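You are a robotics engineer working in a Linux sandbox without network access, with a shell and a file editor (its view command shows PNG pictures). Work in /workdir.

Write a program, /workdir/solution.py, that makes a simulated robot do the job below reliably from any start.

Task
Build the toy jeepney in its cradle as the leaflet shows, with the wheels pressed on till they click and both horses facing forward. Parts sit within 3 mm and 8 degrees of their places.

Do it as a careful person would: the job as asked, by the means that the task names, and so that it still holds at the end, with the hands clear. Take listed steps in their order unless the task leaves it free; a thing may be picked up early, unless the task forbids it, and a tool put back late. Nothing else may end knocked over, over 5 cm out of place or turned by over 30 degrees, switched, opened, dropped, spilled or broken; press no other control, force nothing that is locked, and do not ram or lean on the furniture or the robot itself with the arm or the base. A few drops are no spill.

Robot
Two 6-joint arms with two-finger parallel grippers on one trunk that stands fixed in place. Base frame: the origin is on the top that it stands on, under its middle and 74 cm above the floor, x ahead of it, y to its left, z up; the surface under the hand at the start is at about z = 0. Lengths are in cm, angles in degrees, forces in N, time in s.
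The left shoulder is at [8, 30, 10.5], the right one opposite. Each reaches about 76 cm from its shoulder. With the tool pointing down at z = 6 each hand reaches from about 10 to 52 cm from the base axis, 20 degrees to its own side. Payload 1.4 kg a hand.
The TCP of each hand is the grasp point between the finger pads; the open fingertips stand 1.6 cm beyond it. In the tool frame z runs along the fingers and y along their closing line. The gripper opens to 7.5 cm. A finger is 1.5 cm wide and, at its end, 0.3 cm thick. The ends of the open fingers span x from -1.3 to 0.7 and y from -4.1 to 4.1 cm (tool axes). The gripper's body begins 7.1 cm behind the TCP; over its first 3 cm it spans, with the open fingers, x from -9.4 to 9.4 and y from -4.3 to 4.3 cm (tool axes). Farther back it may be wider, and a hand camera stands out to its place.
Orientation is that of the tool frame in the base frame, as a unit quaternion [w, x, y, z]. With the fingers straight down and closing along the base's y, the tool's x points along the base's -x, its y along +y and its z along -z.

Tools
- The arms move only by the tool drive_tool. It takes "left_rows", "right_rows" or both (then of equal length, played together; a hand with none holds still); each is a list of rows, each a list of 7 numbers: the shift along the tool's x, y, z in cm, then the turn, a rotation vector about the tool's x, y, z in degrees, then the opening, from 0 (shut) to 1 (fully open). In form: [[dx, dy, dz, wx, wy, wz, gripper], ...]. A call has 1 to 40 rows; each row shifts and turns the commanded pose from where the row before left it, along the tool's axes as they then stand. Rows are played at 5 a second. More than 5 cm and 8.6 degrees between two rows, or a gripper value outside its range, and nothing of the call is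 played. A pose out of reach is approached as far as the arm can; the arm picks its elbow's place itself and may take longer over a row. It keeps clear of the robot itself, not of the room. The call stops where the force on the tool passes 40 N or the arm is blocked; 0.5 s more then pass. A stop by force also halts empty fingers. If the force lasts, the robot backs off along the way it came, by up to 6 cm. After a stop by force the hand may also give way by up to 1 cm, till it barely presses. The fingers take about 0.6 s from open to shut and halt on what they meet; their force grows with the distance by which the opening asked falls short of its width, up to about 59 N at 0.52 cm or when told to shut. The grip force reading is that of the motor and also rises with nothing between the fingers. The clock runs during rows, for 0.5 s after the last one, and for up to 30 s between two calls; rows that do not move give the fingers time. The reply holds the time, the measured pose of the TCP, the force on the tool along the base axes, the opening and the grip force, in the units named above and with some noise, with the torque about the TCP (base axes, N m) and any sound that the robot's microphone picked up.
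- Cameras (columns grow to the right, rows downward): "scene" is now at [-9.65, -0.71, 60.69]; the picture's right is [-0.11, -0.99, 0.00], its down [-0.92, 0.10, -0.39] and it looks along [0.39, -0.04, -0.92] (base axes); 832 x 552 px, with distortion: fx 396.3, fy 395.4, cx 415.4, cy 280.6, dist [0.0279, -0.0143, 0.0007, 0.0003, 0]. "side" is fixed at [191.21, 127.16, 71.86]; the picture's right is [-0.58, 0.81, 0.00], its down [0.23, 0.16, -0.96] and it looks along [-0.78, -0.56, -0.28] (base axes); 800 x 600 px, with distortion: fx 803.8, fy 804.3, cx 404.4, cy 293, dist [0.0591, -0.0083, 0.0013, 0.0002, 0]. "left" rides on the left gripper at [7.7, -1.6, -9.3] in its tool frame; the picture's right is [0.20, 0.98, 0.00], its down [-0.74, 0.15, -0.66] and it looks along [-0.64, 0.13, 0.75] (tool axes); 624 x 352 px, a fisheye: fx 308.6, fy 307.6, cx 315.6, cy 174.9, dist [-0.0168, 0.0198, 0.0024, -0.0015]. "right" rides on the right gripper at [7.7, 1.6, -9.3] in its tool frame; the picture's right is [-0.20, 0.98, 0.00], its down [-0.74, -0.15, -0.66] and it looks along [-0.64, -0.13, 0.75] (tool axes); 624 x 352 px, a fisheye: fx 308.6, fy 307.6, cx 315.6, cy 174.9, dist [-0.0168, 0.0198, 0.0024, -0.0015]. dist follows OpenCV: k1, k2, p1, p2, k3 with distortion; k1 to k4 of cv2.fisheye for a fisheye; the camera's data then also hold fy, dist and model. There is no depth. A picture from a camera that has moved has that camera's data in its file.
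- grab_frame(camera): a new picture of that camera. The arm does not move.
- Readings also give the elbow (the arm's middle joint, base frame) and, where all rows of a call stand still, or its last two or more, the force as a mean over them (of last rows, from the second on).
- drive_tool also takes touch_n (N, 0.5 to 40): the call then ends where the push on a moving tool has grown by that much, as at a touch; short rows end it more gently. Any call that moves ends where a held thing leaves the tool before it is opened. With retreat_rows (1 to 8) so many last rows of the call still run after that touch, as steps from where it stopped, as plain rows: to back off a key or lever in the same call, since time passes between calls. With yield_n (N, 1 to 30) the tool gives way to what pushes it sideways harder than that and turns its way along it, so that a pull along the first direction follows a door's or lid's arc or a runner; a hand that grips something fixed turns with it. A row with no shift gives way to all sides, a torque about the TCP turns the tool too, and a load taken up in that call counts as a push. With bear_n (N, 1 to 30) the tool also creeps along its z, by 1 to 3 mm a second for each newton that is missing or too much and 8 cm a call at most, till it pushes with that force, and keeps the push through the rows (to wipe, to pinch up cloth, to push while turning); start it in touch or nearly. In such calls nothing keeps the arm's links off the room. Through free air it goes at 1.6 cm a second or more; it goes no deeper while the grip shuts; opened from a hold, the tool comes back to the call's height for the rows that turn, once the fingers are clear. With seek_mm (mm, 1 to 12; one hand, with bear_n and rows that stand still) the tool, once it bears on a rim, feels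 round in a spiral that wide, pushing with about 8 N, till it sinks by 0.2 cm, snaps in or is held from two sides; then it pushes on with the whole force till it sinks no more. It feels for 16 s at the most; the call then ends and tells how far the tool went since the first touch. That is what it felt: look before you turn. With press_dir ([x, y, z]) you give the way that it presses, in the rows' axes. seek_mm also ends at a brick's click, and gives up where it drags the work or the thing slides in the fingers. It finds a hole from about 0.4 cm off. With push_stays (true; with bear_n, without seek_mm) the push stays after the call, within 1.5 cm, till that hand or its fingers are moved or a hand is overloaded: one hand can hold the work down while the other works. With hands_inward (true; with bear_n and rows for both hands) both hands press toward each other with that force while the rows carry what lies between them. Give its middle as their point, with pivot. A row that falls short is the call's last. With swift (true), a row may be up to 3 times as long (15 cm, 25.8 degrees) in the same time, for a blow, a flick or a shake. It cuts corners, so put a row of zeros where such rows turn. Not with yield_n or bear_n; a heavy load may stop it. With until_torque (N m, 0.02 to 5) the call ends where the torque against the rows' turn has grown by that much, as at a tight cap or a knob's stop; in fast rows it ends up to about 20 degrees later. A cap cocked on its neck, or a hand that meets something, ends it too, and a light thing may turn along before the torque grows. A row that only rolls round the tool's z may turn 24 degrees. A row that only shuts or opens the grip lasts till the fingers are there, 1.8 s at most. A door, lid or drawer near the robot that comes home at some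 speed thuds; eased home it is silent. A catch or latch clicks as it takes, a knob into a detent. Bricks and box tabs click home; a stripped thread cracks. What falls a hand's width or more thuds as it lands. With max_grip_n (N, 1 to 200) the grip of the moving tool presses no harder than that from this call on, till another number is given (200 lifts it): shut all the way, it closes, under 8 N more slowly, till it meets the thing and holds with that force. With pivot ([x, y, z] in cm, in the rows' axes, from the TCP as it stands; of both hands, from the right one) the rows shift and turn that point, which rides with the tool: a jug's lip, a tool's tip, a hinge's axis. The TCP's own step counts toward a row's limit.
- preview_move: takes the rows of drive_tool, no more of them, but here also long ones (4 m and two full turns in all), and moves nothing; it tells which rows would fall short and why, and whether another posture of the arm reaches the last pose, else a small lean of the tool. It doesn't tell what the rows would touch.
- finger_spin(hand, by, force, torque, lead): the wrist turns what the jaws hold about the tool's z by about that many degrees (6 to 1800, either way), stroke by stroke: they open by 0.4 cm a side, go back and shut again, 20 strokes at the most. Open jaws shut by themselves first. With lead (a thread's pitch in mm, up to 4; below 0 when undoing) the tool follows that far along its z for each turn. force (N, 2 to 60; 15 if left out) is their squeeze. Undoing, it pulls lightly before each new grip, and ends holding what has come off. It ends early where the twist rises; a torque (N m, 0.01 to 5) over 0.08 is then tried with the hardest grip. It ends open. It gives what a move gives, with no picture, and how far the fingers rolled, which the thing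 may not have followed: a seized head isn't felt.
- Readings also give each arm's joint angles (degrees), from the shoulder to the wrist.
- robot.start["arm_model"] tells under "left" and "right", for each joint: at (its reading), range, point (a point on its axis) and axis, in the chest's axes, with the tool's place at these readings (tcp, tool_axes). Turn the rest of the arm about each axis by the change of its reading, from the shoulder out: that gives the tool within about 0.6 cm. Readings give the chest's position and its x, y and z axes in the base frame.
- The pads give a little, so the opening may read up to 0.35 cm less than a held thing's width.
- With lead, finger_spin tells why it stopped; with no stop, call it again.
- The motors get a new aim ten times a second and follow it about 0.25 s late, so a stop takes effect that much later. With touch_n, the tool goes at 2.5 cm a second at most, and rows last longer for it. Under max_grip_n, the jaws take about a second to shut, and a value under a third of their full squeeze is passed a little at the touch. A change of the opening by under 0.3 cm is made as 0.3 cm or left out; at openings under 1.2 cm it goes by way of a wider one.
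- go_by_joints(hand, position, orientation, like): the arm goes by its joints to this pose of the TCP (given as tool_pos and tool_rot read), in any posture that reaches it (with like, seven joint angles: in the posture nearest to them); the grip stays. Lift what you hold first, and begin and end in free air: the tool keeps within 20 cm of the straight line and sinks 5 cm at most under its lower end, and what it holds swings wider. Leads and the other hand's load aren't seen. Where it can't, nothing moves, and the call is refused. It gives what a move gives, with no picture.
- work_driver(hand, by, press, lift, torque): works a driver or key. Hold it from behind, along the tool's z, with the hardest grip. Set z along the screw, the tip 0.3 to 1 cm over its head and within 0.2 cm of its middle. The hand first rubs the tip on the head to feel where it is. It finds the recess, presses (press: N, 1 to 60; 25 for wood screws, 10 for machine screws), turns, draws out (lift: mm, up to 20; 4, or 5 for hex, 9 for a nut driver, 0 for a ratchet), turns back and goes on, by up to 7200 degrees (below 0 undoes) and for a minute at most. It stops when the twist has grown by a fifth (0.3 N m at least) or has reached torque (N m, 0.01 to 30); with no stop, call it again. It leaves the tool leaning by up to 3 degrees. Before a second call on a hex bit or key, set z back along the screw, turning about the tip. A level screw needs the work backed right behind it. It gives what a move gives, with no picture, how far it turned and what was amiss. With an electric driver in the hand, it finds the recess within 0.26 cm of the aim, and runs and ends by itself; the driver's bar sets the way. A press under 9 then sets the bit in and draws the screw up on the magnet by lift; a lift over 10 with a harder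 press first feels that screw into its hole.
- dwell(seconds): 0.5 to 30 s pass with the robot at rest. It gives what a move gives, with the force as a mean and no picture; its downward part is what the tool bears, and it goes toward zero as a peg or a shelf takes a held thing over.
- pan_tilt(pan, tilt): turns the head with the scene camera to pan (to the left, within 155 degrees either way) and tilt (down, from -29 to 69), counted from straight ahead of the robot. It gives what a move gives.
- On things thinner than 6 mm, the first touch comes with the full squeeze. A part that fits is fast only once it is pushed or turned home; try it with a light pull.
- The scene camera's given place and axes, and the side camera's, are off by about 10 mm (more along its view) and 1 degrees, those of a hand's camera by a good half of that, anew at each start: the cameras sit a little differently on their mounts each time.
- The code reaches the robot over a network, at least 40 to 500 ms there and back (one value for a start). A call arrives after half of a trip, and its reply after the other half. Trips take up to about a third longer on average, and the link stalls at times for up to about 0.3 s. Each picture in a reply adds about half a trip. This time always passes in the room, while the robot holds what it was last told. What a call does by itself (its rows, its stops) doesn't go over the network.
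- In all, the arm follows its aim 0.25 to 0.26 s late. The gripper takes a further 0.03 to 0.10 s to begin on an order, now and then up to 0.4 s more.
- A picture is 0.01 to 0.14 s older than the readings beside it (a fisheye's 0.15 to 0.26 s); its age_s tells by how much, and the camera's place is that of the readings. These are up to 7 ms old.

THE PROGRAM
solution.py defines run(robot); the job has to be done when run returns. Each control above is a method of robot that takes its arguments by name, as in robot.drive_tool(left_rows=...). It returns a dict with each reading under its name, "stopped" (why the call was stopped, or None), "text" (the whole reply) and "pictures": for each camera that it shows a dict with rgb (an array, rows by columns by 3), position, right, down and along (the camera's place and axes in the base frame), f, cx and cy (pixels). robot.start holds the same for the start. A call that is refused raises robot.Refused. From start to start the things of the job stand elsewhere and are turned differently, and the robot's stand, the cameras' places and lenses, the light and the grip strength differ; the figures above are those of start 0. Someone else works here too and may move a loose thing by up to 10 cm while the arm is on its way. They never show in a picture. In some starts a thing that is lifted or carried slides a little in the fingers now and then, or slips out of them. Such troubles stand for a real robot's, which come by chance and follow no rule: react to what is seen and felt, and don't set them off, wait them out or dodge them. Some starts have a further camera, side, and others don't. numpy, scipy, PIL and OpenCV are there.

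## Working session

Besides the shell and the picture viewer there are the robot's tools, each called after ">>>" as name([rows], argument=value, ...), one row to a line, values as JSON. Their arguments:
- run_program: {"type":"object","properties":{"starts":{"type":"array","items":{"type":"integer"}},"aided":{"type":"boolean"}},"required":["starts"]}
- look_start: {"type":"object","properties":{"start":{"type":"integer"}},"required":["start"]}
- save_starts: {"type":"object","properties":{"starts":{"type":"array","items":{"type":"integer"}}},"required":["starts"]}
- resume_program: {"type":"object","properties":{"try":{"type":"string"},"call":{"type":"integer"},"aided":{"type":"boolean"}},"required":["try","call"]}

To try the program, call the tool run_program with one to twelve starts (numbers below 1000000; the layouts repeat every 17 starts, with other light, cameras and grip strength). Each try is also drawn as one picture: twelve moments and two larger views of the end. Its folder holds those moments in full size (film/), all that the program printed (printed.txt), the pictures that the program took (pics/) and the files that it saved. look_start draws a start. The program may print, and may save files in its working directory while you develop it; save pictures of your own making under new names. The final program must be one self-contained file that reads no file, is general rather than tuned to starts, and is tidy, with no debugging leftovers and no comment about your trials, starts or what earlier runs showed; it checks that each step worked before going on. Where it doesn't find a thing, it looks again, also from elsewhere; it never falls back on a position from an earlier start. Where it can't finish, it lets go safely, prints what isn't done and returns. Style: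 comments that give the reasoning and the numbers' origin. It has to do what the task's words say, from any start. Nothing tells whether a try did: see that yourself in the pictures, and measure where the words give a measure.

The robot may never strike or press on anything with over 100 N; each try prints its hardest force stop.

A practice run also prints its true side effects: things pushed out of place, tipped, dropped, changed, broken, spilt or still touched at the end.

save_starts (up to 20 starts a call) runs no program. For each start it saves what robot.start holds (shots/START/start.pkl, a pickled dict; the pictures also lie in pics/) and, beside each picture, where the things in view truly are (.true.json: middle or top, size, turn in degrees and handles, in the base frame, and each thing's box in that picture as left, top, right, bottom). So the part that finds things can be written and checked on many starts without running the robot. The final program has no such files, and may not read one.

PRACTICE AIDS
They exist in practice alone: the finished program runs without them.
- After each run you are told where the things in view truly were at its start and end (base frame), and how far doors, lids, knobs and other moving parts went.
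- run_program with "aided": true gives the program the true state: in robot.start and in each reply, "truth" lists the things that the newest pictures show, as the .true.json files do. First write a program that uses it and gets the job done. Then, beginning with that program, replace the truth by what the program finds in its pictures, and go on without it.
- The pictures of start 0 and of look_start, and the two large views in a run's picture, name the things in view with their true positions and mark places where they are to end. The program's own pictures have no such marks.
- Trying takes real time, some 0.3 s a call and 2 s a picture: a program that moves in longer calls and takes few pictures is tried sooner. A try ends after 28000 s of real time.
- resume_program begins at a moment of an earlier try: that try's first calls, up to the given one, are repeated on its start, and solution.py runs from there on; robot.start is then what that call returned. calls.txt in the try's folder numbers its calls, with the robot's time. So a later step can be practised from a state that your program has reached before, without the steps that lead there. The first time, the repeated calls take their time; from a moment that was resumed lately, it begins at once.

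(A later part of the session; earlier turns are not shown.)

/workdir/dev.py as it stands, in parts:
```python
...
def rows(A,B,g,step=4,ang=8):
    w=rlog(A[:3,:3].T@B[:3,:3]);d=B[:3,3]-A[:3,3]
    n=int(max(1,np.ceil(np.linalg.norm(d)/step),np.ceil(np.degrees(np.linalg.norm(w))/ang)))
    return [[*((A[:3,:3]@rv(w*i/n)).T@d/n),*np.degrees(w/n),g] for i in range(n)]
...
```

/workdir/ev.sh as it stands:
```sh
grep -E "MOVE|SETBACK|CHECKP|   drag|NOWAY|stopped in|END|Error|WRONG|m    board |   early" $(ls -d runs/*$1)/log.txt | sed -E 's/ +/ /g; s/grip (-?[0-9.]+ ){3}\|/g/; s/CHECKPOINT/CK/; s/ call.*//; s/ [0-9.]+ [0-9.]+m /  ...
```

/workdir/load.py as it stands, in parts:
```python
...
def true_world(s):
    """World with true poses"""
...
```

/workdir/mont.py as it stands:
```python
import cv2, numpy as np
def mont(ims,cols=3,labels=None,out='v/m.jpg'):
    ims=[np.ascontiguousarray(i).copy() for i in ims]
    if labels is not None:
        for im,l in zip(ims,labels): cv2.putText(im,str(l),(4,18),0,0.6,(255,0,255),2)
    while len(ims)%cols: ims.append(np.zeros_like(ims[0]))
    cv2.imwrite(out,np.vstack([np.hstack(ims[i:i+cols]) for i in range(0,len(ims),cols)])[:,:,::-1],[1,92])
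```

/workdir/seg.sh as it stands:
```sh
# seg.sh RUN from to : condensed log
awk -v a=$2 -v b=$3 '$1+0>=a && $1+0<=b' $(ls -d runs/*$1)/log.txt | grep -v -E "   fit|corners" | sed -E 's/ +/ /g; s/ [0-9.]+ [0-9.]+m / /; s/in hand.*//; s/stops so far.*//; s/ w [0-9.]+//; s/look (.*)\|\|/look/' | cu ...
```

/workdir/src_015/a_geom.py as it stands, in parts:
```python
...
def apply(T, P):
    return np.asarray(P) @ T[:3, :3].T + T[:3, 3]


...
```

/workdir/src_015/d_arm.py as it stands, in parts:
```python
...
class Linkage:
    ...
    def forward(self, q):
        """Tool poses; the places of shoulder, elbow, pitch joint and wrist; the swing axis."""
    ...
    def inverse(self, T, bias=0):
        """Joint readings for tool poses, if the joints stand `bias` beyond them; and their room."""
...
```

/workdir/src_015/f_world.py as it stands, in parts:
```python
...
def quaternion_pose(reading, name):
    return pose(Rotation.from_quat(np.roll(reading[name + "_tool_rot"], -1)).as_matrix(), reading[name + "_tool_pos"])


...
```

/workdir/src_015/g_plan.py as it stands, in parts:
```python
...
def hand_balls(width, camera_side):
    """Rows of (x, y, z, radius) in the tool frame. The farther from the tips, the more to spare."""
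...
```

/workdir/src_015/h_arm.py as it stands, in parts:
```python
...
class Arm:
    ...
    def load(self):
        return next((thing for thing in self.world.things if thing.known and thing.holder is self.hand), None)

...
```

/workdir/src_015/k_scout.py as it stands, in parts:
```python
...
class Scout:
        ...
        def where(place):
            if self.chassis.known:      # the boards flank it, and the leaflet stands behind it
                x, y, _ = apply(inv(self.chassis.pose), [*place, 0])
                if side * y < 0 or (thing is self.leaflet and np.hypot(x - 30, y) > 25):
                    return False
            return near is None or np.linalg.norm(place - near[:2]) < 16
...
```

```bash
cd /workdir && cat src/g_plan.py src/i_grips.py
```

```text
# ----------------------------------------------------------------------------------------------
# Room to move. The arm is a set of balls, and paths are sought among postures that keep clear.
# ----------------------------------------------------------------------------------------------
FAR = 4.0                           # clearances beyond this are of no interest
FOLDS = np.array([(0, 85, 78), (-20, 90, 80), (-37, 104, 82)]) * DEG     # shoulder, elbow, pitch; the hand is high
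RANDOM = np.random.default_rng(0)
# The leaflet stands at the table's back edge; the wall rises there.
# Till the leaflet is found, all the room behind the jeepney is shunned.
WALL_BEHIND = Shape([box(11, 60, -150, 150, 0, 100, ANY)])
BEHIND_JEEPNEY = Shape([prism([(17, 0), (60, 0), (60, 28), (31, 28)], 1, -32, 26, ANY), box(37, 60, -150, 150, 0, 100, ANY)])


def finger_section(z):
    """The back edge (x) and the inner and outer faces (y) of the hull round a finger."""
    return [np.interp(-z, (-1.6, 6.0), ends) for ends in ((-0.8, -9.8), (0, 0.2), (0.29, 2.4))]


@functools.lru_cache(maxsize=64)
def hand_balls(width, camera_side):
    """Rows of (x, y, z, radius) in the tool frame. The farther from the tips, the more to spare."""
    balls = []
    for z in (1.45, 1.05, 0.6, 0.1, -0.5, -1.2, -2.0, -3.0, -4.1, -5.4):
        back, inner, outer = finger_section(z)
        r = (outer - inner) / 2
        balls += [(x, s * (width / 2 + inner + r), z, r + 0.04 * (1.45 - z)) for s in SIDES
                  for x in np.linspace(back + 1.8 * r, 0.54 - r, 3 if z > -2.5 else 4)]
    slides = max(4.3, width / 2 + 2.6) - 1.2
    balls += [(x, y, -7.2, 1.7) for x in (-8.6, -5.9, -3.2, -0.5) for y in np.linspace(-slides, slides, 4)]
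    balls += [(x, y, -8.6, 1.8) for x in (-8.1, -0.5) for y in (-3.1, 0, 3.1)]
    balls += [(-4.4, 0, z, 3.6) for z in (-11, -14, -17, -20)]
    balls += [(x, camera_side * (x + 1.5) / 5.8, -12.1 + 0.23 * x, 1.0) for x in (0.5, 2.3, 4.1, 5.9)]
    return np.array(balls + [(8.4, camera_side * 1.7, -10.2, 1.7), (8.9, camera_side * 1.8, -11.2, 1.9)])


def arm_balls(hand, q, width, load=None):
    """Centres (postures x balls x 3) and radii of the whole arm; `load` is points in the tool frame."""
    T, joints, swing_axis = hand.links.forward(q + hand.bias(hand.q))
    balls = hand_balls(round(width, 1), np.sign(hand.camera.local[1, 3]))
    if load is not None:
        balls = np.vstack([balls, np.c_[load, np.zeros(len(load))]])
    centres = [balls[:, :3] @ T[:, :3, :3].transpose(0, 2, 1) + T[:, None, :3, 3],
               joints[:, 3:] + np.array([4, 7.5])[:, None] * swing_axis[:, None]]
    for link, shares in enumerate([(0.6, 0.8, 1), (0.2, 0.4, 0.6, 0.8, 1)]):
        centres.append(joints[:, link, None] + np.array(shares)[:, None] * np.diff(joints, axis=1)[:, link, None])
    return apply(twist(hand.errors[12:18]), np.concatenate(centres, 1)), np.r_[balls[:, 3], 3.8, 3.8, [5.0] * 8]


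def gaps(P, radii, bodies):
    """How far balls stay from the bodies."""
    gap = np.full(len(P), FAR)
    lo, hi = P.min(0) - FAR - radii.max(), P.max(0) + FAR + radii.max()
    for shape, T in bodies:
        centre = apply(T, shape.centre)
        if (centre + shape.radius < lo).any() or (centre - shape.radius > hi).any():
            continue
        local = apply(inv(T), P)
        outside = np.abs(local - shape.centre) - (shape.hi.max(0) - shape.centre)
        near = np.flatnonzero(np.maximum(np.maximum(outside[:, 0], outside[:, 1]), outside[:, 2]) - radii < gap)
        for part in np.array_split(near, len(near) // 4000 + 1):
            gap[part] = np.minimum(gap[part], shape.distance(local[part]) - radii[part])
    return gap


class Space:
    """Where one arm may go at this opening, with the thing that it holds, among the other things."""

    def __init__(self, world, hand, width, without=(), other_parked=False):
        held = [t for t in world.things if t.known and t.chain[0].holder is hand and t.chain[0] not in without]
        self.hand, self.width = hand, width
        self.load = np.vstack([apply(inv(hand.pose) @ t.pose, t.shape.skin) for t in held]) if held else None
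        self.bodies = world.obstacles([*without, *held])
        self.bodies += [(shape, t.pose) for kind, shape in (("leaflet", WALL_BEHIND), ("chassis", BEHIND_JEEPNEY))
                        for t in world.things if t.placed and t.kind == kind][:1]
        other = next(h for h in world.hands.values() if h is not hand)
        centres, radii = arm_balls(other, (other.parking if other_parked else other.q)[None], OPEN)
        self.other = cKDTree(centres[0, radii > 0.9])

    def clearance(self, q):
        centres, radii = arm_balls(self.hand, np.atleast_2d(q), self.width, self.load)
        gap = gaps(centres.reshape(-1, 3), np.tile(radii, len(centres)), self.bodies).reshape(len(centres), -1)
        big = radii > 0.9
        to_other = self.other.query(centres[:, big], distance_upper_bound=15)[0] - radii[big] - 7
        return np.c_[gap, to_other, centres[..., 2] - radii].min(1)

    def postures_near(self, poses):
        """Postures for the poses; a joint that would pass its limit stays short of it."""
        links = self.hand.links
        return np.clip(self.hand.postures(np.array(poses))[0], links.low + 0.04, links.high - 0.04)

    def exits(self, q):
        """Postures through which to leave q: raised, drawn back along the fingers, or folded up."""
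        T = self.hand.pose_at(q)
        inward = unit((self.hand.links.foot - T[:3, 3]) * (1, 1, 0))
        poses = [shift(up * UP + back * inward) @ T for up in (2.5, 6, 11) for back in (0, up / 2)]
        poses += [T @ shift(0, 0, -back) for back in (4, 9)]
        return [*self.postures_near(poses), *(np.r_[q[0], fold, 0, q[5]] for fold in FOLDS)]

    def side_exits(self, q):
        """More of them: raised to any side, or folded up with the hand rolled."""
        sides = [(np.cos(a), np.sin(a), 2) for a in np.arange(0, 360, 60) * DEG]
        poses = [shift(np.multiply(side, far)) @ self.hand.pose_at(q) for side in sides for far in (1.2, 3.5)]
        return [*self.postures_near(poses), *(np.r_[q[0], fold, 0, roll * DEG] for fold in FOLDS for roll in (-90, 0, 90))]

    def route(self, start, goal, margin):
        """Postures close together from start to goal, and their clearances; None if there is no way.
        Near either end, the margin shrinks to what that end has."""
        ends = np.array([start, goal])
        at_ends, places = self.clearance(ends), self.hand.links.forward(ends)[0][:, :3, 3]

        @functools.lru_cache(maxsize=None)
        def leg(i, j):
            q = np.linspace(nodes[i], nodes[j], int(cost[i, j] / 1.5) + 2)
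            away = np.linalg.norm(self.hand.links.forward(q)[0][:, None, :3, 3] - places, axis=2)
            need = np.minimum(margin, (at_ends - 0.1 + 0.2 * away).min(1))
            if self.hand.links.room(q).min() < min(0, self.hand.links.room(ends).min()) - 0.01:
                return None
            if (self.clearance(q[::4]) < need[::4]).any():
                return None
            clear = self.clearance(q)
            return (q, clear) if (clear >= need).all() else None

        nodes = ends
        for exits in (self.exits, self.side_exits, lambda q: np.repeat(self.exits(q), 3, 0) + RANDOM.normal(0, 0.3, (33, 6))):
            more = np.vstack([exits(q) for q in ends])
            more = more[(self.hand.links.room(more) > 0.02) & (self.clearance(more) > min(margin, at_ends.min() - 0.1))]
            nodes = np.vstack([nodes, more])
            leg.cache_clear()
            cost = np.linalg.norm((nodes[:, None] - nodes) * (45, 45, 35, 25, 20, 15), axis=2) + 2
            while True:
                total, before = dijkstra(cost, indices=1, return_predecessors=True)
                if np.isinf(total[0]):
                    break
                i, legs = 0, []
                while i != 1 and leg(i, before[i]):
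                    legs.append(leg(i, before[i]))
                    i = before[i]
                if i == 1:
                    return [np.concatenate(part) for part in zip(*legs)]
                cost[i, before[i]] = cost[before[i], i] = np.inf
        return None


# ----------------------------------------------------------------------------------------------
# Grips. A grip is the tool's pose in a part's frame. Grips that differ only by a turn under
# which the part looks the same form a family: any member may take it and any other set it down.
# ----------------------------------------------------------------------------------------------
def off_centre(spot, axis, offsets, cost):
    """Spots to either side, for a part that lies flat: the tips then stay above the table. They
    stand 0.7 cm beyond the spot, and 1 cm at a slant."""
    return [(np.add(spot, side * by * np.eye(3)[axis]), cost + by) for side in SIDES for by in offsets]


# Per kind: closing axis, width there, and pairs of (where the pads go, extra cost).
FACES = {
    "wheel": [(0, 4.36, [((0, 0.15, 0), 0), *off_centre((0, 0, 0), 1, [0.5], 0.5)])],
    "bench": [(1, 1.5, [((0, 0, 1.65), 0), ((-2.2, 0, 1.65), 0.5), ((-4.2, 0, 1.65), 1.5), ((-3.5, 0, 0.9), 2)])],
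    "bonnet": [(1, 5.46, [((0, 0, 2.2), 0), ((-2, 0, 2.3), 0.7), ((2, 0, 2.3), 0.7)])],
    "roof": [(1, 3.86, [((1.3, 0, 2.15), 0), ((-1.2, 0, 2.15), 0.3)])],
    "panel": [(1, 0.66, [((x, 0, 5.0), (x / 5) ** 2) for x in (0, -3.6, 3.6, -6.6, 6.6)])],
    "windscreen": [(0, 0.66, [((0, y, 5.0), abs(y) / 4) for y in (0, -2.3, 2.3)]), (1, 6.06, [((0, 0, 4.6), 0.8)])],
    "sign": [(0, 0.66, [((0, 0, 1.7), 0)]), (1, 5.12, [((0, 0, 1.7), 0.8)])],
    "horse": [(1, 0.58, [((-0.05, 0, 1.95), 0), ((-0.9, 0, 2.6), 1.0)])],
}
# More of them for a part that has tumbled.
EDGES = {
    "bench": [(2, 2.12, off_centre((-3.5, 0, 1.06), 1, [0.35], 2) + off_centre((0, 0, 1.06), 1, [0.35], 1.5))],
    "panel": [(2, 6.17, off_centre((-4.5, 0, 3.08), 1, [0.55, 0.8], 2.5) + off_centre((4.5, 0, 3.08), 1, [0.55, 0.8], 2.5))],
    "windscreen": [(1, 6.06, off_centre((0, 0, 3.2), 0, [0.55, 0.8], 2.5))],
    "sign": [(1, 5.12, off_centre((0, 0, 1.7), 0, [0.55, 0.8], 2.5))],
    "horse": [(0, 2.47, off_centre((0.18, 0, 1.7), 1, [0.55, 0.8], 4))],
}
SPARE_TO_TAKE, SPARE_TO_LEAVE = 1.2, 0.7    # cm that the fingers open beyond the part's width
LIFT = 1.5 * UP     # frees a part from any slot or peg, with 0.7 cm to spare

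# A place for a part: its pose in a holder's frame (None: the table), and the shift that frees it.
Seat = collections.namedtuple("Seat", "holder local way_out")


def seat_pose(seat):
    return seat.local if seat.holder is None else seat.holder.pose @ seat.local


def way_out_of(seat):
    return seat.way_out if seat.holder is None else seat.holder.pose[:3, :3] @ seat.way_out


def same_looking_turns(kind):
    if kind == "wheel":
        return np.array([pose(rot([0, a, 0])) for a in np.arange(0, 360, 15) * DEG])
    return np.array([np.eye(4)] + [flat(0, 0, np.pi)] * (kind in ("bench", "sign")))


@functools.lru_cache(maxsize=None)
def grips_on(kind, tumbled):
    """Rows of (pose, width, extra cost), for every tilt at which the hand keeps clear of the part."""
    rows = []
    for (axis, width, spots), sign in itertools.product(FACES[kind] + EDGES.get(kind, []) * tumbled, SIDES):
        closing, fingers = sign * np.eye(3)[axis], np.eye(3)[axis - 1]
        balls = hand_balls(round(min(width + 0.6, OPEN), 1), 0)
        for (spot, cost), tilt in itertools.product(spots, np.arange(0, 360, 10) * DEG):
            T = pose(np.c_[np.cross(closing, fingers), closing, fingers] @ rot([0, tilt, 0]), spot) @ shift(-PAD)
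            if (SHAPES[kind].distance(apply(T, balls[:, :3])) > balls[:, 3] - 0.05).all():
                rows.append((T, width, cost))
    return rows


class Grips:
    """All grips on a part, family after family; if it is in a hand, that grip comes first."""

    def __init__(self, part):
        rows = [(inv(part.local), part.holder.width, 0)] if isinstance(part.holder, Hand) else []
        poses, widths, costs = map(np.array, zip(*rows, *grips_on(part.kind, part.tumbled)))
        turns = same_looking_turns(part.kind)
        self.size, self.pose = len(turns), (turns @ poses[:, None]).reshape(-1, 4, 4)
        self.width, self.cost = np.repeat(widths, self.size), np.repeat(costs, self.size)

    def keep_clear_of(self, riders):
        """Makes those grips dear at which the hand would touch what stands on the part."""
        for rider, k in itertools.product(riders, range(len(self.pose))):
            balls = hand_balls(round(min(self.width[k] + SPARE_TO_TAKE, OPEN), 1), 0)
            self.cost[k] += 20 * (gaps(apply(self.pose[k], balls[:, :3]), balls[:, 3], [(rider.shape, rider.local)]).min() < 0.3)

    def best_in_family(self, costs):
        """For each grip (last axis), the least cost among the members of its family."""
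        return np.repeat(costs.reshape(*costs.shape[:-1], -1, self.size).min(-1), self.size, axis=-1)


def skewed(X, lean, turn, below):
    """For tool poses X, the step that leans the closing line and turns it about the upright, about
    points that lie `below` the pads."""
    up, steps = X[:, 2, :3], np.tile(np.eye(4), (len(X), 1, 1))
    leaned, pivot = Rotation.from_rotvec(lean * DEG * np.cross(up, (0, 1, 0))), PAD - below[:, None] * up
    turned = Rotation.from_rotvec(turn * DEG * up) * leaned
    steps[:, :3, :3], steps[:, :3, 3] = turned.as_matrix(), pivot - turned.apply(pivot)
    return steps


def straddles(shape, T, opening):
    """Whether the open fingers can come to the pose T, in a part's frame, without touching it."""
    balls = hand_balls(round(opening, 1), 0)
    balls = np.vstack([balls[balls[:, 2] > -5] - (0, 0, back, 0) for back in (0, 1.5)])
    return (shape.distance(apply(T, balls[:, :3])) - balls[:, 3]).min() > 0.2


def pose_costs(space, X, openings, way_out):
    """The cost (inf: impossible) of working at tool poses X: the hand has to come and go along its
    fingers at that opening, and to make the shift `way_out`. Upright and roomy is cheap."""
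    cost, openings = np.full(len(X), np.inf), np.minimum(np.broadcast_to(openings, len(X)), OPEN)
    hand, possible = space.hand, X[:, 2, 2] < -0.3
    for space.width in np.unique(openings[possible]):
        i = np.flatnonzero(possible & (openings == space.width))
        clear, room = np.full(len(X), FAR), np.full(len(X), np.inf)
        for back, out in ((0, 0), (STAND_OFF / 2, 0), (0, 1), (STAND_OFF, 0)):
            q, to_limits = hand.postures(shift(out * way_out) @ X[i] @ shift(0, 0, -back))
            room[i] = np.minimum(room[i], to_limits)
            if back < STAND_OFF:        # at a pinch, half the stand-off will do
                i, q = i[to_limits > 1 * DEG], q[to_limits > 1 * DEG]
            if len(i):
                clear[i] = np.minimum(clear[i], space.clearance(q))
            i = i[clear[i] > 0]
        cost[i] = 2 * (np.arccos(np.clip(-X[i, 2, 2], -1, 1)) ** 2 + ramp(room[i], 12 * DEG, 0) ** 2 +
                       ramp(clear[i], 0.6, 0) ** 2)
    return cost
```

```bash
cd /workdir && cat > t73.py <<'E'
from load import *
W=true_world(0); rows=[]
for d in sorted(glob.glob('runs/01[345]_start*')):
    f=open(d+'/rec.pkl','rb'); n=-1
    while True:
        try: k,a,r=pickle.load(f)
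        except EOFError: break
        n+=1
        if k=='drive_tool':
            h='left' if 'left_rows' in a else 'right'; H=W.hands[h]; q=H.links.inverse(quaternion_pose(r,h))[0][0]
            rows.append((h,q,r[h+'_width'],"robot's body" in r['text'],d[5:8]+d[-3:]+':'+str(n)))
pickle.dump(rows,open('posts.pkl','wb'))
E
python t73.py; cat > t74.py <<'E'
from load import *
W=true_world(0); rows=pickle.load(open('posts.pkl','rb')); out=[]
for h,q,w,bad,tag in rows:
    H=W.hands[h]; T,J,_=H.links.forward(q); b=hand_balls(round(w,1),np.sign(H.camera.local[1,3])); c=apply(T[0],b[:,:3])-H.links.foot
    r=np.hypot(c[:,0],c[:,1])-b[:,3]; r=np.where(c[:,2]-b[:,3]<16,r,99); k=r.argmin(); out.append((r[k],bad,tag,c[k,2],b[k,:3],np.hypot(*(J[0,3]-H.links.foot)[:2]),J[0,3,2],q/DEG,w))
out.sort(key=lambda o:o[0])
for o in [o for o in out if o[1]][::2]+[o for o in out if not o[1]][:24:2]: print(f'{o[0]:.1f}',o[1],o[2],f'z {o[3]:.1f} ball',o[4].round(1),f'wrist r {o[5]:.1f} z {o[6]:.1f}',o[7].round(),o[8])
E
python t74.py
```

```text
6.3 True 015t97:156 z 11.1 ball [-0.5 -3.5 -7.2] wrist r 12.8 z 20.4 [-26. -31. 147.  66.   0.  65.] 4.22
6.3 True 015t97:153 z 11.1 ball [-0.5 -3.5 -7.2] wrist r 12.8 z 20.4 [-26. -31. 147.  66.   0.  65.] 4.22
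6.3 True 015t97:161 z 11.2 ball [-0.5 -3.5 -7.2] wrist r 12.9 z 20.4 [-27. -31. 147.  66.   0.  65.] 4.22
6.3 True 015t97:151 z 11.1 ball [-0.5 -3.5 -7.2] wrist r 12.8 z 20.4 [-26. -31. 147.  66.   0.  65.] 4.22
6.4 True 015t97:103 z 11.8 ball [-0.5 -3.6 -7.2] wrist r 13.2 z 21.0 [-30. -30. 145.  67.  -0.  62.] 4.29
6.4 True 015t97:96 z 11.8 ball [-0.5 -3.6 -7.2] wrist r 13.3 z 21.0 [-30. -30. 145.  67.   0.  61.] 4.29
6.5 True 015t97:201 z 12.1 ball [-0.5 -3.6 -7.2] wrist r 12.7 z 21.8 [-19. -33. 144.  68. -10.  71.] 4.26
6.7 True 015t97:344 z 17.3 ball [-0.5 -4.1 -7.2] wrist r 11.9 z 27.2 [ 24. -38. 134.  76.  -4.  24.] 5.54
6.8 True 015t97:349 z 17.4 ball [-0.5 -4.1 -7.2] wrist r 12.0 z 27.2 [ 24. -37. 134.  76.  -4.  24.] 5.54
8.1 True 014t72:186 z 3.5 ball [  8.9  -1.8 -11.2] wrist r 13.7 z 17.3 [ 49. -40. 162.  20. -36.  37.] 2.3
2.9 False 015t95:299 z 17.7 ball [  8.4  -1.7 -10.2] wrist r 15.9 z 26.1 [ 19. -28. 133.  66.  -3.  16.] 5.54
2.9 False 015t95:302 z 17.5 ball [  8.4  -1.7 -10.2] wrist r 16.1 z 25.9 [ 17. -28. 133.  66.  -3.  15.] 5.54
3.0 False 015t95:328 z 17.7 ball [  8.4  -1.7 -10.2] wrist r 16.1 z 26.0 [ 18. -27. 133.  66.  -4.  16.] 5.54
3.0 False 015t95:330 z 17.6 ball [  8.4  -1.7 -10.2] wrist r 16.1 z 25.9 [ 19. -27. 133.  66.  -4.  16.] 5.54
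3.1 False 015t95:288 z 17.3 ball [  8.4  -1.7 -10.2] wrist r 16.1 z 25.7 [ 18. -28. 133.  65.  -2.  16.] 5.54
3.1 False 015t95:300 z 17.6 ball [  8.4  -1.7 -10.2] wrist r 16.1 z 26.0 [ 19. -28. 133.  66.  -3.  16.] 5.54
3.1 False 015t95:303 z 17.3 ball [  8.4  -1.7 -10.2] wrist r 16.2 z 25.8 [ 17. -28. 133.  65.  -2.  15.] 5.54
3.1 False 015t95:271 z 17.6 ball [  8.4  -1.7 -10.2] wrist r 16.1 z 26.1 [ 18. -28. 133.  66.  -3.  16.] 5.54
3.1 False 015t95:272 z 17.6 ball [  8.4  -1.7 -10.2] wrist r 16.2 z 26.0 [ 18. -27. 133.  66.  -3.  16.] 5.54
3.2 False 014t78:237 z 17.4 ball [  8.4  -1.7 -10.2] wrist r 16.3 z 25.9 [ 18. -27. 133.  65.  -2.  15.] 5.54
3.2 False 014t78:280 z 17.3 ball [  8.4  -1.7 -10.2] wrist r 16.3 z 25.8 [ 18. -27. 133.  65.  -2.  15.] 5.54
3.2 False 015t95:301 z 17.3 ball [  8.4  -1.7 -10.2] wrist r 16.2 z 25.7 [ 19. -27. 133.  65.  -3.  16.] 5.54
```

```bash
cd /workdir && cat > t74.py <<'E'
from load import *
W=true_world(0); rows=pickle.load(open('posts.pkl','rb')); out=[]
def seg(P,A,B):
    t=np.clip((P-A)@(B-A)/((B-A)@(B-A)),0,1); return np.linalg.norm(P-A-t[:,None]*(B-A),axis=1)
for h,q,w,bad,tag in rows:
    H=W.hands[h]; T,J,_=H.links.forward(q); b=hand_balls(round(w,1),np.sign(H.camera.local[1,3])); c=apply(T[0],b[:,:3]); F=H.links.foot
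    ax=apply(T[0],np.array([(-4.4,0,z) for z in np.arange(-7,-17,-1.)])); tip=apply(T[0],np.array([(0,0,z) for z in np.arange(0,-8,-1.)]))
    g=seg(c,J[0,0],J[0,1])-b[:,3]
    out.append((seg(ax,F,F+(0,0,12)).min(),bad,tag,seg(tip,F,F+(0,0,12)).min(),g[-2:].min(),g[:-6].min(),(q/DEG).round()))
def sh(L):
    for o in L: print(f'axis {o[0]:.1f}',o[1],o[2],f'fingers {o[3]:.1f} cam-upper {o[4]:.1f} hand-upper {o[5]:.1f}',o[6])
def uniq(L,n):
    seen={}; 
    for o in L: seen.setdefault(o[2].split(':')[0]+str(int(o[2].split(':')[1])//40),o)
    return list(seen.values())[:n]
sh(uniq([o for o in out if o[1]],9)); print(); sh(uniq(sorted([o for o in out if not o[1]],key=lambda o:o[0]),9)); print(); sh(uniq(sorted([o for o in out if not o[1]],key=lambda o:o[4]),12))
E
python t74.py; bash seg.sh 015_start95 262 280 150
```

```text
axis 14.5 True 013t34:61 fingers 8.0 cam-upper 3.2 hand-upper 6.5 [-84. -27. 129.  85.  -0.   1.]
axis 15.9 True 014t71:334 fingers 9.3 cam-upper 2.7 hand-upper 6.7 [ 29.  -7. 130.  80.   1.  11.]
axis 14.8 True 014t72:186 fingers 17.2 cam-upper 8.8 hand-upper 9.8 [ 49. -40. 162.  20. -36.  37.]
axis 12.9 True 015t97:96 fingers 11.2 cam-upper 10.0 hand-upper 4.6 [-30. -30. 145.  67.   0.  61.]
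axis 12.9 True 015t97:124 fingers 11.0 cam-upper 10.0 hand-upper 4.9 [-31. -31. 143.  70.  -1.  61.]
axis 12.5 True 015t97:161 fingers 11.2 cam-upper 10.4 hand-upper 4.4 [-27. -31. 147.  66.   0.  65.]
axis 12.8 True 015t97:201 fingers 11.4 cam-upper 10.1 hand-upper 4.7 [-19. -33. 144.  68. -10.  71.]
axis 14.4 True 015t97:344 fingers 9.8 cam-upper 3.4 hand-upper 6.4 [ 24. -38. 134.  76.  -4.  24.]

axis 12.5 False 015t97:158 fingers 11.2 cam-upper 10.4 hand-upper 4.4 [-26. -31. 147.  66.   0.  65.]
axis 12.9 False 015t97:99 fingers 11.2 cam-upper 10.0 hand-upper 4.7 [-30. -30. 145.  67.  -0.  62.]
axis 12.9 False 015100:521 fingers 16.6 cam-upper 18.1 hand-upper 8.9 [  4. -67. 157.  37. -14. -87.]
axis 12.9 False 015100:768 fingers 16.7 cam-upper 18.2 hand-upper 9.0 [  2. -68. 157.  37. -13. -88.]
axis 13.0 False 015100:629 fingers 16.6 cam-upper 18.1 hand-upper 8.9 [  3. -68. 157.  38. -13. -87.]
axis 13.3 False 014t68:50 fingers 17.8 cam-upper 14.3 hand-upper 8.9 [-104.  -61.  164.   20.    2.  -59.]
axis 14.2 False 015101:753 fingers 19.1 cam-upper 12.0 hand-upper 8.8 [-19. -51. 165.  11.   2.  55.]
axis 14.7 False 015t87:249 fingers 14.8 cam-upper 12.0 hand-upper 8.0 [ -6. -34. 153.  48.  48. -71.]
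axis 14.7 False 015t88:722 fingers 18.0 cam-upper 7.7 hand-upper 9.5 [-20. -52. 163.  12.   4.  -3.]

axis 18.1 False 015t95:302 fingers 13.8 cam-upper 3.5 hand-upper 10.7 [ 17. -28. 133.  66.  -3.  15.]
axis 18.0 False 015t95:329 fingers 13.7 cam-upper 3.6 hand-upper 10.6 [ 18. -28. 133.  66.  -4.  16.]
axis 18.3 False 014t78:243 fingers 14.0 cam-upper 3.6 hand-upper 10.9 [ 18. -28. 133.  65.  -3.  15.]
axis 18.3 False 014t78:280 fingers 14.0 cam-upper 3.6 hand-upper 10.9 [ 18. -27. 133.  65.  -2.  15.]
axis 18.3 False 015t95:274 fingers 14.0 cam-upper 3.7 hand-upper 10.9 [ 18. -27. 133.  65.  -3.  16.]
axis 18.3 False 014t78:237 fingers 14.0 cam-upper 3.7 hand-upper 10.9 [ 18. -27. 133.  65.  -2.  15.]
axis 14.8 False 015t97:342 fingers 10.0 cam-upper 3.9 hand-upper 6.6 [ 25. -38. 132.  78.  -4.  25.]
axis 15.9 False 015101:679 fingers 10.9 cam-upper 4.2 hand-upper 9.0 [ 22. -41. 130.  76.  -1.  -5.]
axis 18.3 False 014t68:414 fingers 12.6 cam-upper 4.2 hand-upper 10.4 [159. -16. 126.  77.  -0.  -4.]
axis 18.7 False 014t68:35 fingers 12.9 cam-upper 4.4 hand-upper 10.5 [160. -15. 125.  78.  -1.  -4.]
axis 19.1 False 014t78:456 fingers 14.5 cam-upper 4.5 hand-upper 11.9 [ 12. -27. 128.  70.  -2.   9.]
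axis 18.8 False 013t35:403 fingers 14.4 cam-upper 4.5 hand-upper 11.8 [ 15. -32. 129.  68.  -5.  17.]
 262 look true -9.2 38.6 3.3 yaw 113 err -0.27 -0.25 0.03
 263 l rows 21 lag -0.11 0.02 -0.00 | 0.0 -0.0 -0.1 F -1 -0 -1 
 264 look true -8.9 0.2 9.6 yaw 0 err -0.13 -0.13 -0.04
 265 l rows 4 lag -0.19 0.07 0.07 | 0.2 -0.0 -0.3 F -1 1 0 
 266 look true -8.8 0.1 8.1 yaw -1 err -0.17 -0.07 -0.10
 267 l rows 2 lag -0.20 0.02 0.09 | 0.2 -0.2 -0.3 F 2 0 -0 
 267 hover -0.02 0.05 1.13 | -0.0 0.2 0.0 
 268 l rows 7 lag -0.12 -0.01 0.42 | 0.2 -0.1 -0.3 F 1 1 1 
 268 peck 0.03 0.02 0.71 | 0.0 -0.2 -0.0 aim 0.00 0.00 0.00 
 269 l rows 3 lag -0.04 -0.03 0.73 | 0.2 0.1 -0.3 F 2 0 0 
 269 seated 0.04 0.02 0.71 | 0.0 -0.2 -0.0 
 270 l rows 3 lag -0.03 -0.09 0.61 | 0.2 0.2 -0.2 F 1 -1 -3 
 271 l rows 2 lag -0.12 -0.16 0.68 | 0.2 0.2 -0.1 F 2 -0 1 
 272 l rows 2 lag -0.19 -0.07 0.70 | 0.0 0.1 -0.5 F -0 2 0 
 273 l rows 2 lag -0.15 -0.02 0.65 | -0.1 -0.1 -0.6 F -2 0 -2 
 273 hover -0.11 -0.10 1.07 | -0.1 0.2 -0.0 
 274 l rows 7 lag 0.01 0.07 1.15 | -0.1 -0.2 -0.5 F -0 0 1 
 274 peck -0.07 -0.14 0.90 | -0.1 0.0 0.1 aim -0.14 -0.05 -0.00 
 275 l rows 8 lag -0.03 0.07 1.12 | -0.2 -0.3 -0.1 F 2 0 0 
 275 peck -0.15 0.01 0.85 | -0.1 0.2 0.4 aim -0.14 0.05 -0.00 
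 276 l rows 3 lag 0.08 0.05 1.04 | -0.1 -0.1 -0.1 F 2 2 2 
 277 look true -8.4 0.1 8.4 yaw 0 err -0.21 -0.02 -0.05
 278 l rows 2 lag 0.03 -0.02 1.05 | -0.1 -0.1 0.1 F 3 0 0 
 278 hover 0.17 0.14 1.12 | -0.0 -0.0 0.2 
 279 l rows 7 lag 0.03 -0.05 1.39 | 0.1 0.2 0.0 F 2 1 8 
 279 peck 0.17 0.11 0.72 | 0.2 -0.3 -0.1 aim 0.21 0.08 0.00 
 280 l rows 8 lag 0.07 -0.06 1.42 | 0.0 0.1 -0.2 F 0 1 6 
 280 peck 0.16 -0.09 0.75 | 0.0 -0.1 -0.2 aim 0.15 -0.11 0.00 
```

```bash
cd /workdir && cat t62.py; for r in 95:148 95:198 94:170 93:181 98:189 101:144 101:164 99:291 85:51 97:322; do s=${r%:*}; n=${r#*:}; echo "$r $(awk -v n=$n '$1+0<n && /MOVE/ {m=$0} $1+0<=n && /gripped/ {g=$0} END{print m; print g}' runs/015_start$s/log.txt | sed -E 's/ +/ /g' | cut -d' ' -f5- | tr '\n' ' ')"; awk -v n=$n '$1+0==n && /MOVE/' runs/015_start$s/log.txt | sed -E 's/ +/ /g' | cut -d' ' -f9-17; done; python -c "
import pickle
s=pickle.load(open('shots/0/start.pkl','rb')); print(s['arm_model']['left']['range'])"
```

```text
from devrun import *
import devrun
class N: pass
devrun.R=N()
B=restore(f'runs/{sys.argv[1]}/ck_{sys.argv[2]}.pkl'); W=B.world
for t in W.things: print(t.kind,t.known,getattr(t.holder,'kind',None),f(t.pose[:3,3],1),f'{yaw_of(t.pose)/DEG:.0f}') if t.placed and t.holder is None else 0
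for H in W.hands.values(): print(H.name,H.links.foot,H.parking/DEG)
part,seat=B.steps()[int(sys.argv[2])]
P=Planner(W,part); L=P.leaves(seat); print('take',P.take.min(1),'leave',L.min(1),'direct',(P.take+L).min(1)); m=P.next_move(seat); print(m.cost)
95:148 MOVE bench left cost 4.7 grip -2.60 0.00 2.46 | 0.0 160.0 0.0 skew 8 0 -3 to chassis gripped 1.51 of 1.5 off 0.06 0.07 0.20 | -0.0 -0.2 -0.2 
6.0 grip -2.78 0.02 2.14 | -0.6 160.0 -0.3
95:198 MOVE bench left cost 1.7 grip -0.40 0.00 2.46 | 0.0 160.0 -0.0 skew 0 0 0 to chassis gripped 1.51 of 1.5 off -0.11 0.11 0.11 | -0.0 0.1 -0.2 
5.9 grip -0.41 0.01 2.24 | -0.2 160.0 -0.4
94:170 MOVE bench left cost 5.7 grip -4.60 0.00 2.46 | 0.0 160.0 0.0 skew -8 0 3 to chassis gripped 1.54 of 1.5 off -0.02 -0.07 0.11 | -0.0 -0.3 0.3 
7.1 grip -4.64 0.01 1.94 | 0.5 157.0 -0.6
93:181 MOVE bench left cost 8.1 grip -4.74 0.00 2.38 | 0.0 150.0 0.0 skew -2 -0 -4 to chassis gripped 1.54 of 1.5 off -0.10 0.09 0.23 | 0.1 -0.0 -0.2 
7.4 grip -4.47 0.01 2.08 | 0.7 149.7 -0.1
98:189 MOVE bench left cost 8.1 grip 4.60 -0.00 2.46 | -177.3 0.0 31.3 skew -15 0 5 to chassis gripped 1.54 of 1.5 off 0.10 -0.04 0.11 | 0.1 0.6 -0.2 
6.9 grip 4.75 -0.00 2.05 | -177.0 -1.4 30.1
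101:144 MOVE bench left cost 6.2 grip 0.25 -0.00 2.52 | -179.3 0.0 15.7 skew -16 0 3 to chassis gripped 1.53 of 1.5 off 0.01 0.00 0.13 | 0.1 -0.1 -0.3 
6.3 grip 0.36 -0.01 2.20 | -179.1 -0.4 16.5
101:164 MOVE bench left cost 2.6 grip 4.45 -0.00 2.52 | -179.3 0.0 15.7 skew 0 0 0 to chassis gripped 1.53 of 1.5 off 0.07 0.04 0.15 | 0.2 -0.1 0.2 
6.3 grip 4.57 -0.01 2.27 | -179.2 -0.5 16.3
99:291 MOVE bonnet left cost 6.4 grip -0.10 0.00 3.10 | 0.0 180.0 0.0 skew 0 -0 -10 to chassis gripped 5.57 of 5.46 off 0.09 0.07 -0.10 | -0.4 0.3 0.0 
5.1 grip -0.24 0.00 3.17 | -1.5 -179.6 -0.8
85:51 MOVE wheel left cost 1.7 grip -0.00 0.05 0.90 | -127.3 127.3 -0.0 skew 0 0 0 to chassis gripped 4.28 of 4.36 off -0.04 -0.05 0.15 | 0.1 0.5 0.2 
7.7 grip 0.01 0.14 0.75 | 126.5 -127.1 1.1
97:322 MOVE bonnet left cost 5.1 grip -0.10 0.00 3.10 | 0.0 180.0 0.0 skew -0 -0 10 to chassis gripped 5.54 of 5.46 off -0.05 0.02 0.11 | -0.0 -0.2 -0.3 
5.9 grip -0.15 0.01 2.94 | 1.5 179.8 -0.3
[[-148.0, 173.0], [-88.0, 118.0], [0.0, 0.0], [2.0, 175.0], [-88.0, 88.0], [2.0, 178.0], [-118.0, 118.0]]
```

```bash
cd /workdir && for s in 95 100 94 101 99; do echo == $s; grep -m1 -A5 NOWAY runs/015_start$s/log.txt | grep -E "NOWAY|exits|near" | cut -c1-260; done; grep -c "otherwise than" runs/014*/log.txt | tr '\n' ' '; bash seg.sh 015_start94 511 520 200; grep -A3 -E "^ *516.*MOVE" runs/015_start94/log.txt | grep -E "NOWAY|exits|near" | cut -c1-250; bash seg.sh 015_start89 517 533 200
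```

```text
== 95
NOWAY left [133.98   4.13  68.5   82.78   1.08   0.47] [-93.12  33.82  77.72  65.47  -9.9   72.21] clear [ 0.17 -3.16] room [ 5.22 21.32] 
 exits [  1.18   0.43   4.     1.39   4.     4.     0.78   4.    -0.87  -6.06 -10.09] [-3.28 -3.17 -2.44 -3.26 -4.02 -3.71 -3.77 -3.58 -4.64 -0.84 -0.39] [-16.02  52.4   25.86] [  4.37 -11.5    4.24]
NOWAY left [133.98   4.13  68.5   82.78   1.08   0.47] [-93.12  33.82  77.72  65.47  -9.9   72.21] clear [ 0.17 -3.16] room [ 5.22 21.32] 
 exits [  1.18   0.43   4.     1.39   4.     4.     0.78   4.    -0.87  -6.06 -10.09] [-3.28 -3.17 -2.44 -3.26 -4.02 -3.71 -3.77 -3.58 -4.64 -0.84 -0.39] [-16.02  52.4   25.86] [  4.37 -11.5    4.24]
== 100
NOWAY left [135.03   1.59  75.34  77.91  -0.02  -0.31] [-82.98  28.39  79.58  70.35 -20.97  87.44] clear [4.   0.25] room [10.09 17.65] 
 exits [4. 4. 4. 4. 4. 4. 4. 4. 4. 4. 4.] [-1.01  0.07 -2.11  0.8  -1.73  2.84 -1.63 -3.01  4.    4.    4.  ] [-16.32  52.84  24.35] [  8.68 -10.03   7.18]
== 94
NOWAY left [90.14  2.59 71.49 80.84 -0.21  0.43] [-46.48  12.28 107.49  55.04  -0.67 -19.28] clear [ 4.   -9.19] room [ 7.16 31.24] 
 exits [4. 4. 4. 4. 4. 4. 4. 4. 4. 4. 4.] [-9.06 -8.75 -9.35 -7.55 -7.72 -7.58 -9.3  -7.94 -5.66  0.99 -0.26] [ 5.48 61.39 25.28] [25.06  7.29  5.12]
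   near ['right board'] ['4.00 ball 0/124', '0.79 ball 99/124']
== 101
NOWAY left [-99.8  -47.34 142.68  47.52  -4.45 -98.88] [ -93.21   15.51   83.73   43.87   -1.   -104.63] clear [2.97 2.77] room [19.12 13.37] 
 exits [ 3.29  3.15  3.29  3.13  3.29  3.2   3.01  2.94 -2.41 -1.    4.  ] [ 3.27  3.39  4.    3.17  4.    1.04  2.88  1.38 -1.53  2.48  4.  ] [-3.19  9.55 12.35] [ -1.55 -18.5   17.81]
== 99
NOWAY right [58.81 24.18 74.18 69.95 -1.01 12.18] [58.59 23.69 72.28 71.8  -0.84 12.12] clear [0.42 0.5 ] room [18.05 16.2 ] 
 exits [0.82 0.53 1.65 1.11 4.   4.   1.13 4.   3.99 4.   4.  ] [0.84 0.48 2.92 2.23 4.   4.   1.05 4.   3.98 4.   4.  ] [24.81  2.23 12.16] [24.84  2.12 13.29]
   near ['chassis'] ['0.74 ball 121/144', '1.90 ball 121/144']
   near ['bonnet'] ['0.42 ball 121/144', '0.50 ball 121/144']
   near ['panel'] ['0.91 ball 127/144', '0.85 ball 127/144']
   near ['panel'] ['0.93 ball 101/144', '0.86 ball 101/144']
runs/014_start68/log.txt:2 runs/014_start70/log.txt:1 runs/014_start71/log.txt:0 runs/014_start72/log.txt:1 runs/014_start73/log.txt:0 runs/014_start76/log.txt:0 runs/014_start77/log.txt:1 runs/014_start78/log.txt:1 runs/014_start79/log.txt:0 runs/014_start81/log.txt:2 runs/014_start82/log.txt:2 runs/014_start84/log.txt:1  511 l rows 3 lag -0.13 0.14 0.84 | 0.3 0.1 -0.0 F -4 1 -2 
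 511 SETBACK the horse does not go into its place
 512 l rows 25 lag 0.22 -0.05 0.71 | -0.1 0.1 -0.3 F -1 -2 -5 
 513 r rows 2 lag 0.04 0.30 -0.14 | -0.7 -0.1 0.1 F 0 1 -1 
 514 look true -8.7 -0.1 6.8 yaw 1 err -0.19 0.06 -0.03
 514 LEFT bonnet -0.03 -0.02 -0.01 | -0.3 -0.1 -0.1
 514 MOVE horse left cost 6.2 grip 0.15 0.01 2.86 | 1.7 174.4 0.0 skew 2 174 0 to right board
 515 l rows 40 lag -0.02 0.09 1.01 | -0.3 0.4 0.2 F 2 -2 3 
 516 l rows 35 lag 0.00 0.00 0.00 | 0.0 0.0 0.0 F 2 -1 2 
 516 SETBACK the arm was stopped
 516 MOVE horse left cost 6.2 grip 0.15 0.01 2.86 | 1.7 174.4 0.0 skew 2 174 0 to right board
 516 SETBACK no free way
 516 MOVE horse left cost 8.2 grip 0.15 0.01 2.86 | 1.7 174.4 0.0 skew 2 174 0 to table
 517 l rows 30 lag 0.00 -0.04 0.34 | 0.3 0.2 0.0 F 2 2 2 
 518 look true -25.9 4.8 4.1 yaw 45 err -0.17 0.05 0.13
 519 l rows 4 lag 0.10 0.05 0.25 | 0.1 0.6 -0.2 F -0 1 1 
 520 l rows 3 lag 0.12 0.09 0.13 | -0.2 0.3 0.0 F -2 -1 0 
 520 seated 0.02 -0.05 0.58 | -0.3 0.2 0.2 
NOWAY left [-58.98 -12.81 108.8   80.17   3.86  -2.08] [-46.04  38.32  63.3   76.88  -7.86  71.02] clear [-4.22 -4.84] room [ 7.83 11.12] 
 exits [-2.79 -2.88 -1.08 -1.17 -0.11  3.45 -1.42 -0.1  -5.62  2.87  1.17] [-4.72 -5.55 -5.58 -4.28 -7.66 -3.39 -4.98 -7.67 -6.96  0.62 -0.76] [16.01 14.93 15.58] [36.45  0.37  7.75]
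NOWAY left [-58.98 -12.81 108.8   80.17   3.86  -2.08] [-46.04  38.32  63.3   76.88  -7.86  71.02] clear [-4.22 -4.84] room [ 7.83 11.12] 
 517 look true 9.1 -36.6 1.3 yaw -40 err 0.12 0.13 0.00
 517 LEFT sign -0.05 -0.03 0.09 | -2.0 0.3 0.2
 517 MOVE roof left cost 5.5 grip 0.90 0.00 2.96 | 0.0 160.0 0.0 skew 0 0 0 to table
 518 l rows 20 lag -0.02 0.04 0.44 | 0.3 0.2 -0.4 F -1 1 2 
 519 look true 3.3 -0.1 11.9 yaw -1 err -0.08 0.08 -0.04
 520 l rows 2 lag -0.13 0.09 0.32 | 0.1 0.2 -0.2 F -0 0 1 
 521 l rows 4 lag -0.25 0.14 0.22 | -0.3 -0.1 -0.2 F 2 0 2 
 522 look true 3.3 -0.1 11.9 yaw -1 err -0.08 0.08 -0.04
 523 l rows 5 lag -0.11 0.08 0.25 | -0.4 0.3 -0.5 F 1 -0 3 
 524 l rows 2 lag -0.13 0.05 0.24 | -0.4 0.3 -0.3 F -4 1 -0 
 524 gripped 3.94 of 3.86 off -0.16 0.06 -0.00 | 0.1 -0.3 0.2
 525 l rows 4 lag 0.01 0.14 0.16 | -0.3 0.4 -0.2 F -4 2 -2 
 526 look true 3.4 -0.1 13.4 yaw -1 err -0.04 0.04 -0.07
 527 l rows 14 lag 0.00 0.00 0.00 | 0.0 0.0 0.0 F -1 -1 0 stopped in row 13 (left hand): the held thing left the tool; the commanded pose is now the measured one heard: thud stopped in row 13 (left ha
 527 SETBACK a part slipped out of the fingers
 528 l rows 2 lag 0.06 -0.16 0.02 | 0.2 -0.0 0.2 F -1 -2 -1 
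 529 l rows 6 lag 0.03 0.08 0.06 | -0.3 0.3 -0.4 F -2 -1 -2 
 530 look hand 0.83/0.2/866, chassis! 0.31/0.9/211 
 531 l rows 13 lag -0.05 0.05 0.07 | -0.1 -0.2 -0.4 F -1 -1 -2 
 532 look true -31.0 0.9 1.5 yaw 44 err -0.10 -0.33 -0.13
 532 MOVE panel left cost 0.6 grip -0.40 0.00 5.81 | 0.0 160.0 0.0 skew 0 0 0 to chassis
 533 l rows 21 lag -0.16 0.07 0.00 | 0.3 -0.3 0.5 F -6 -0 -2 
```

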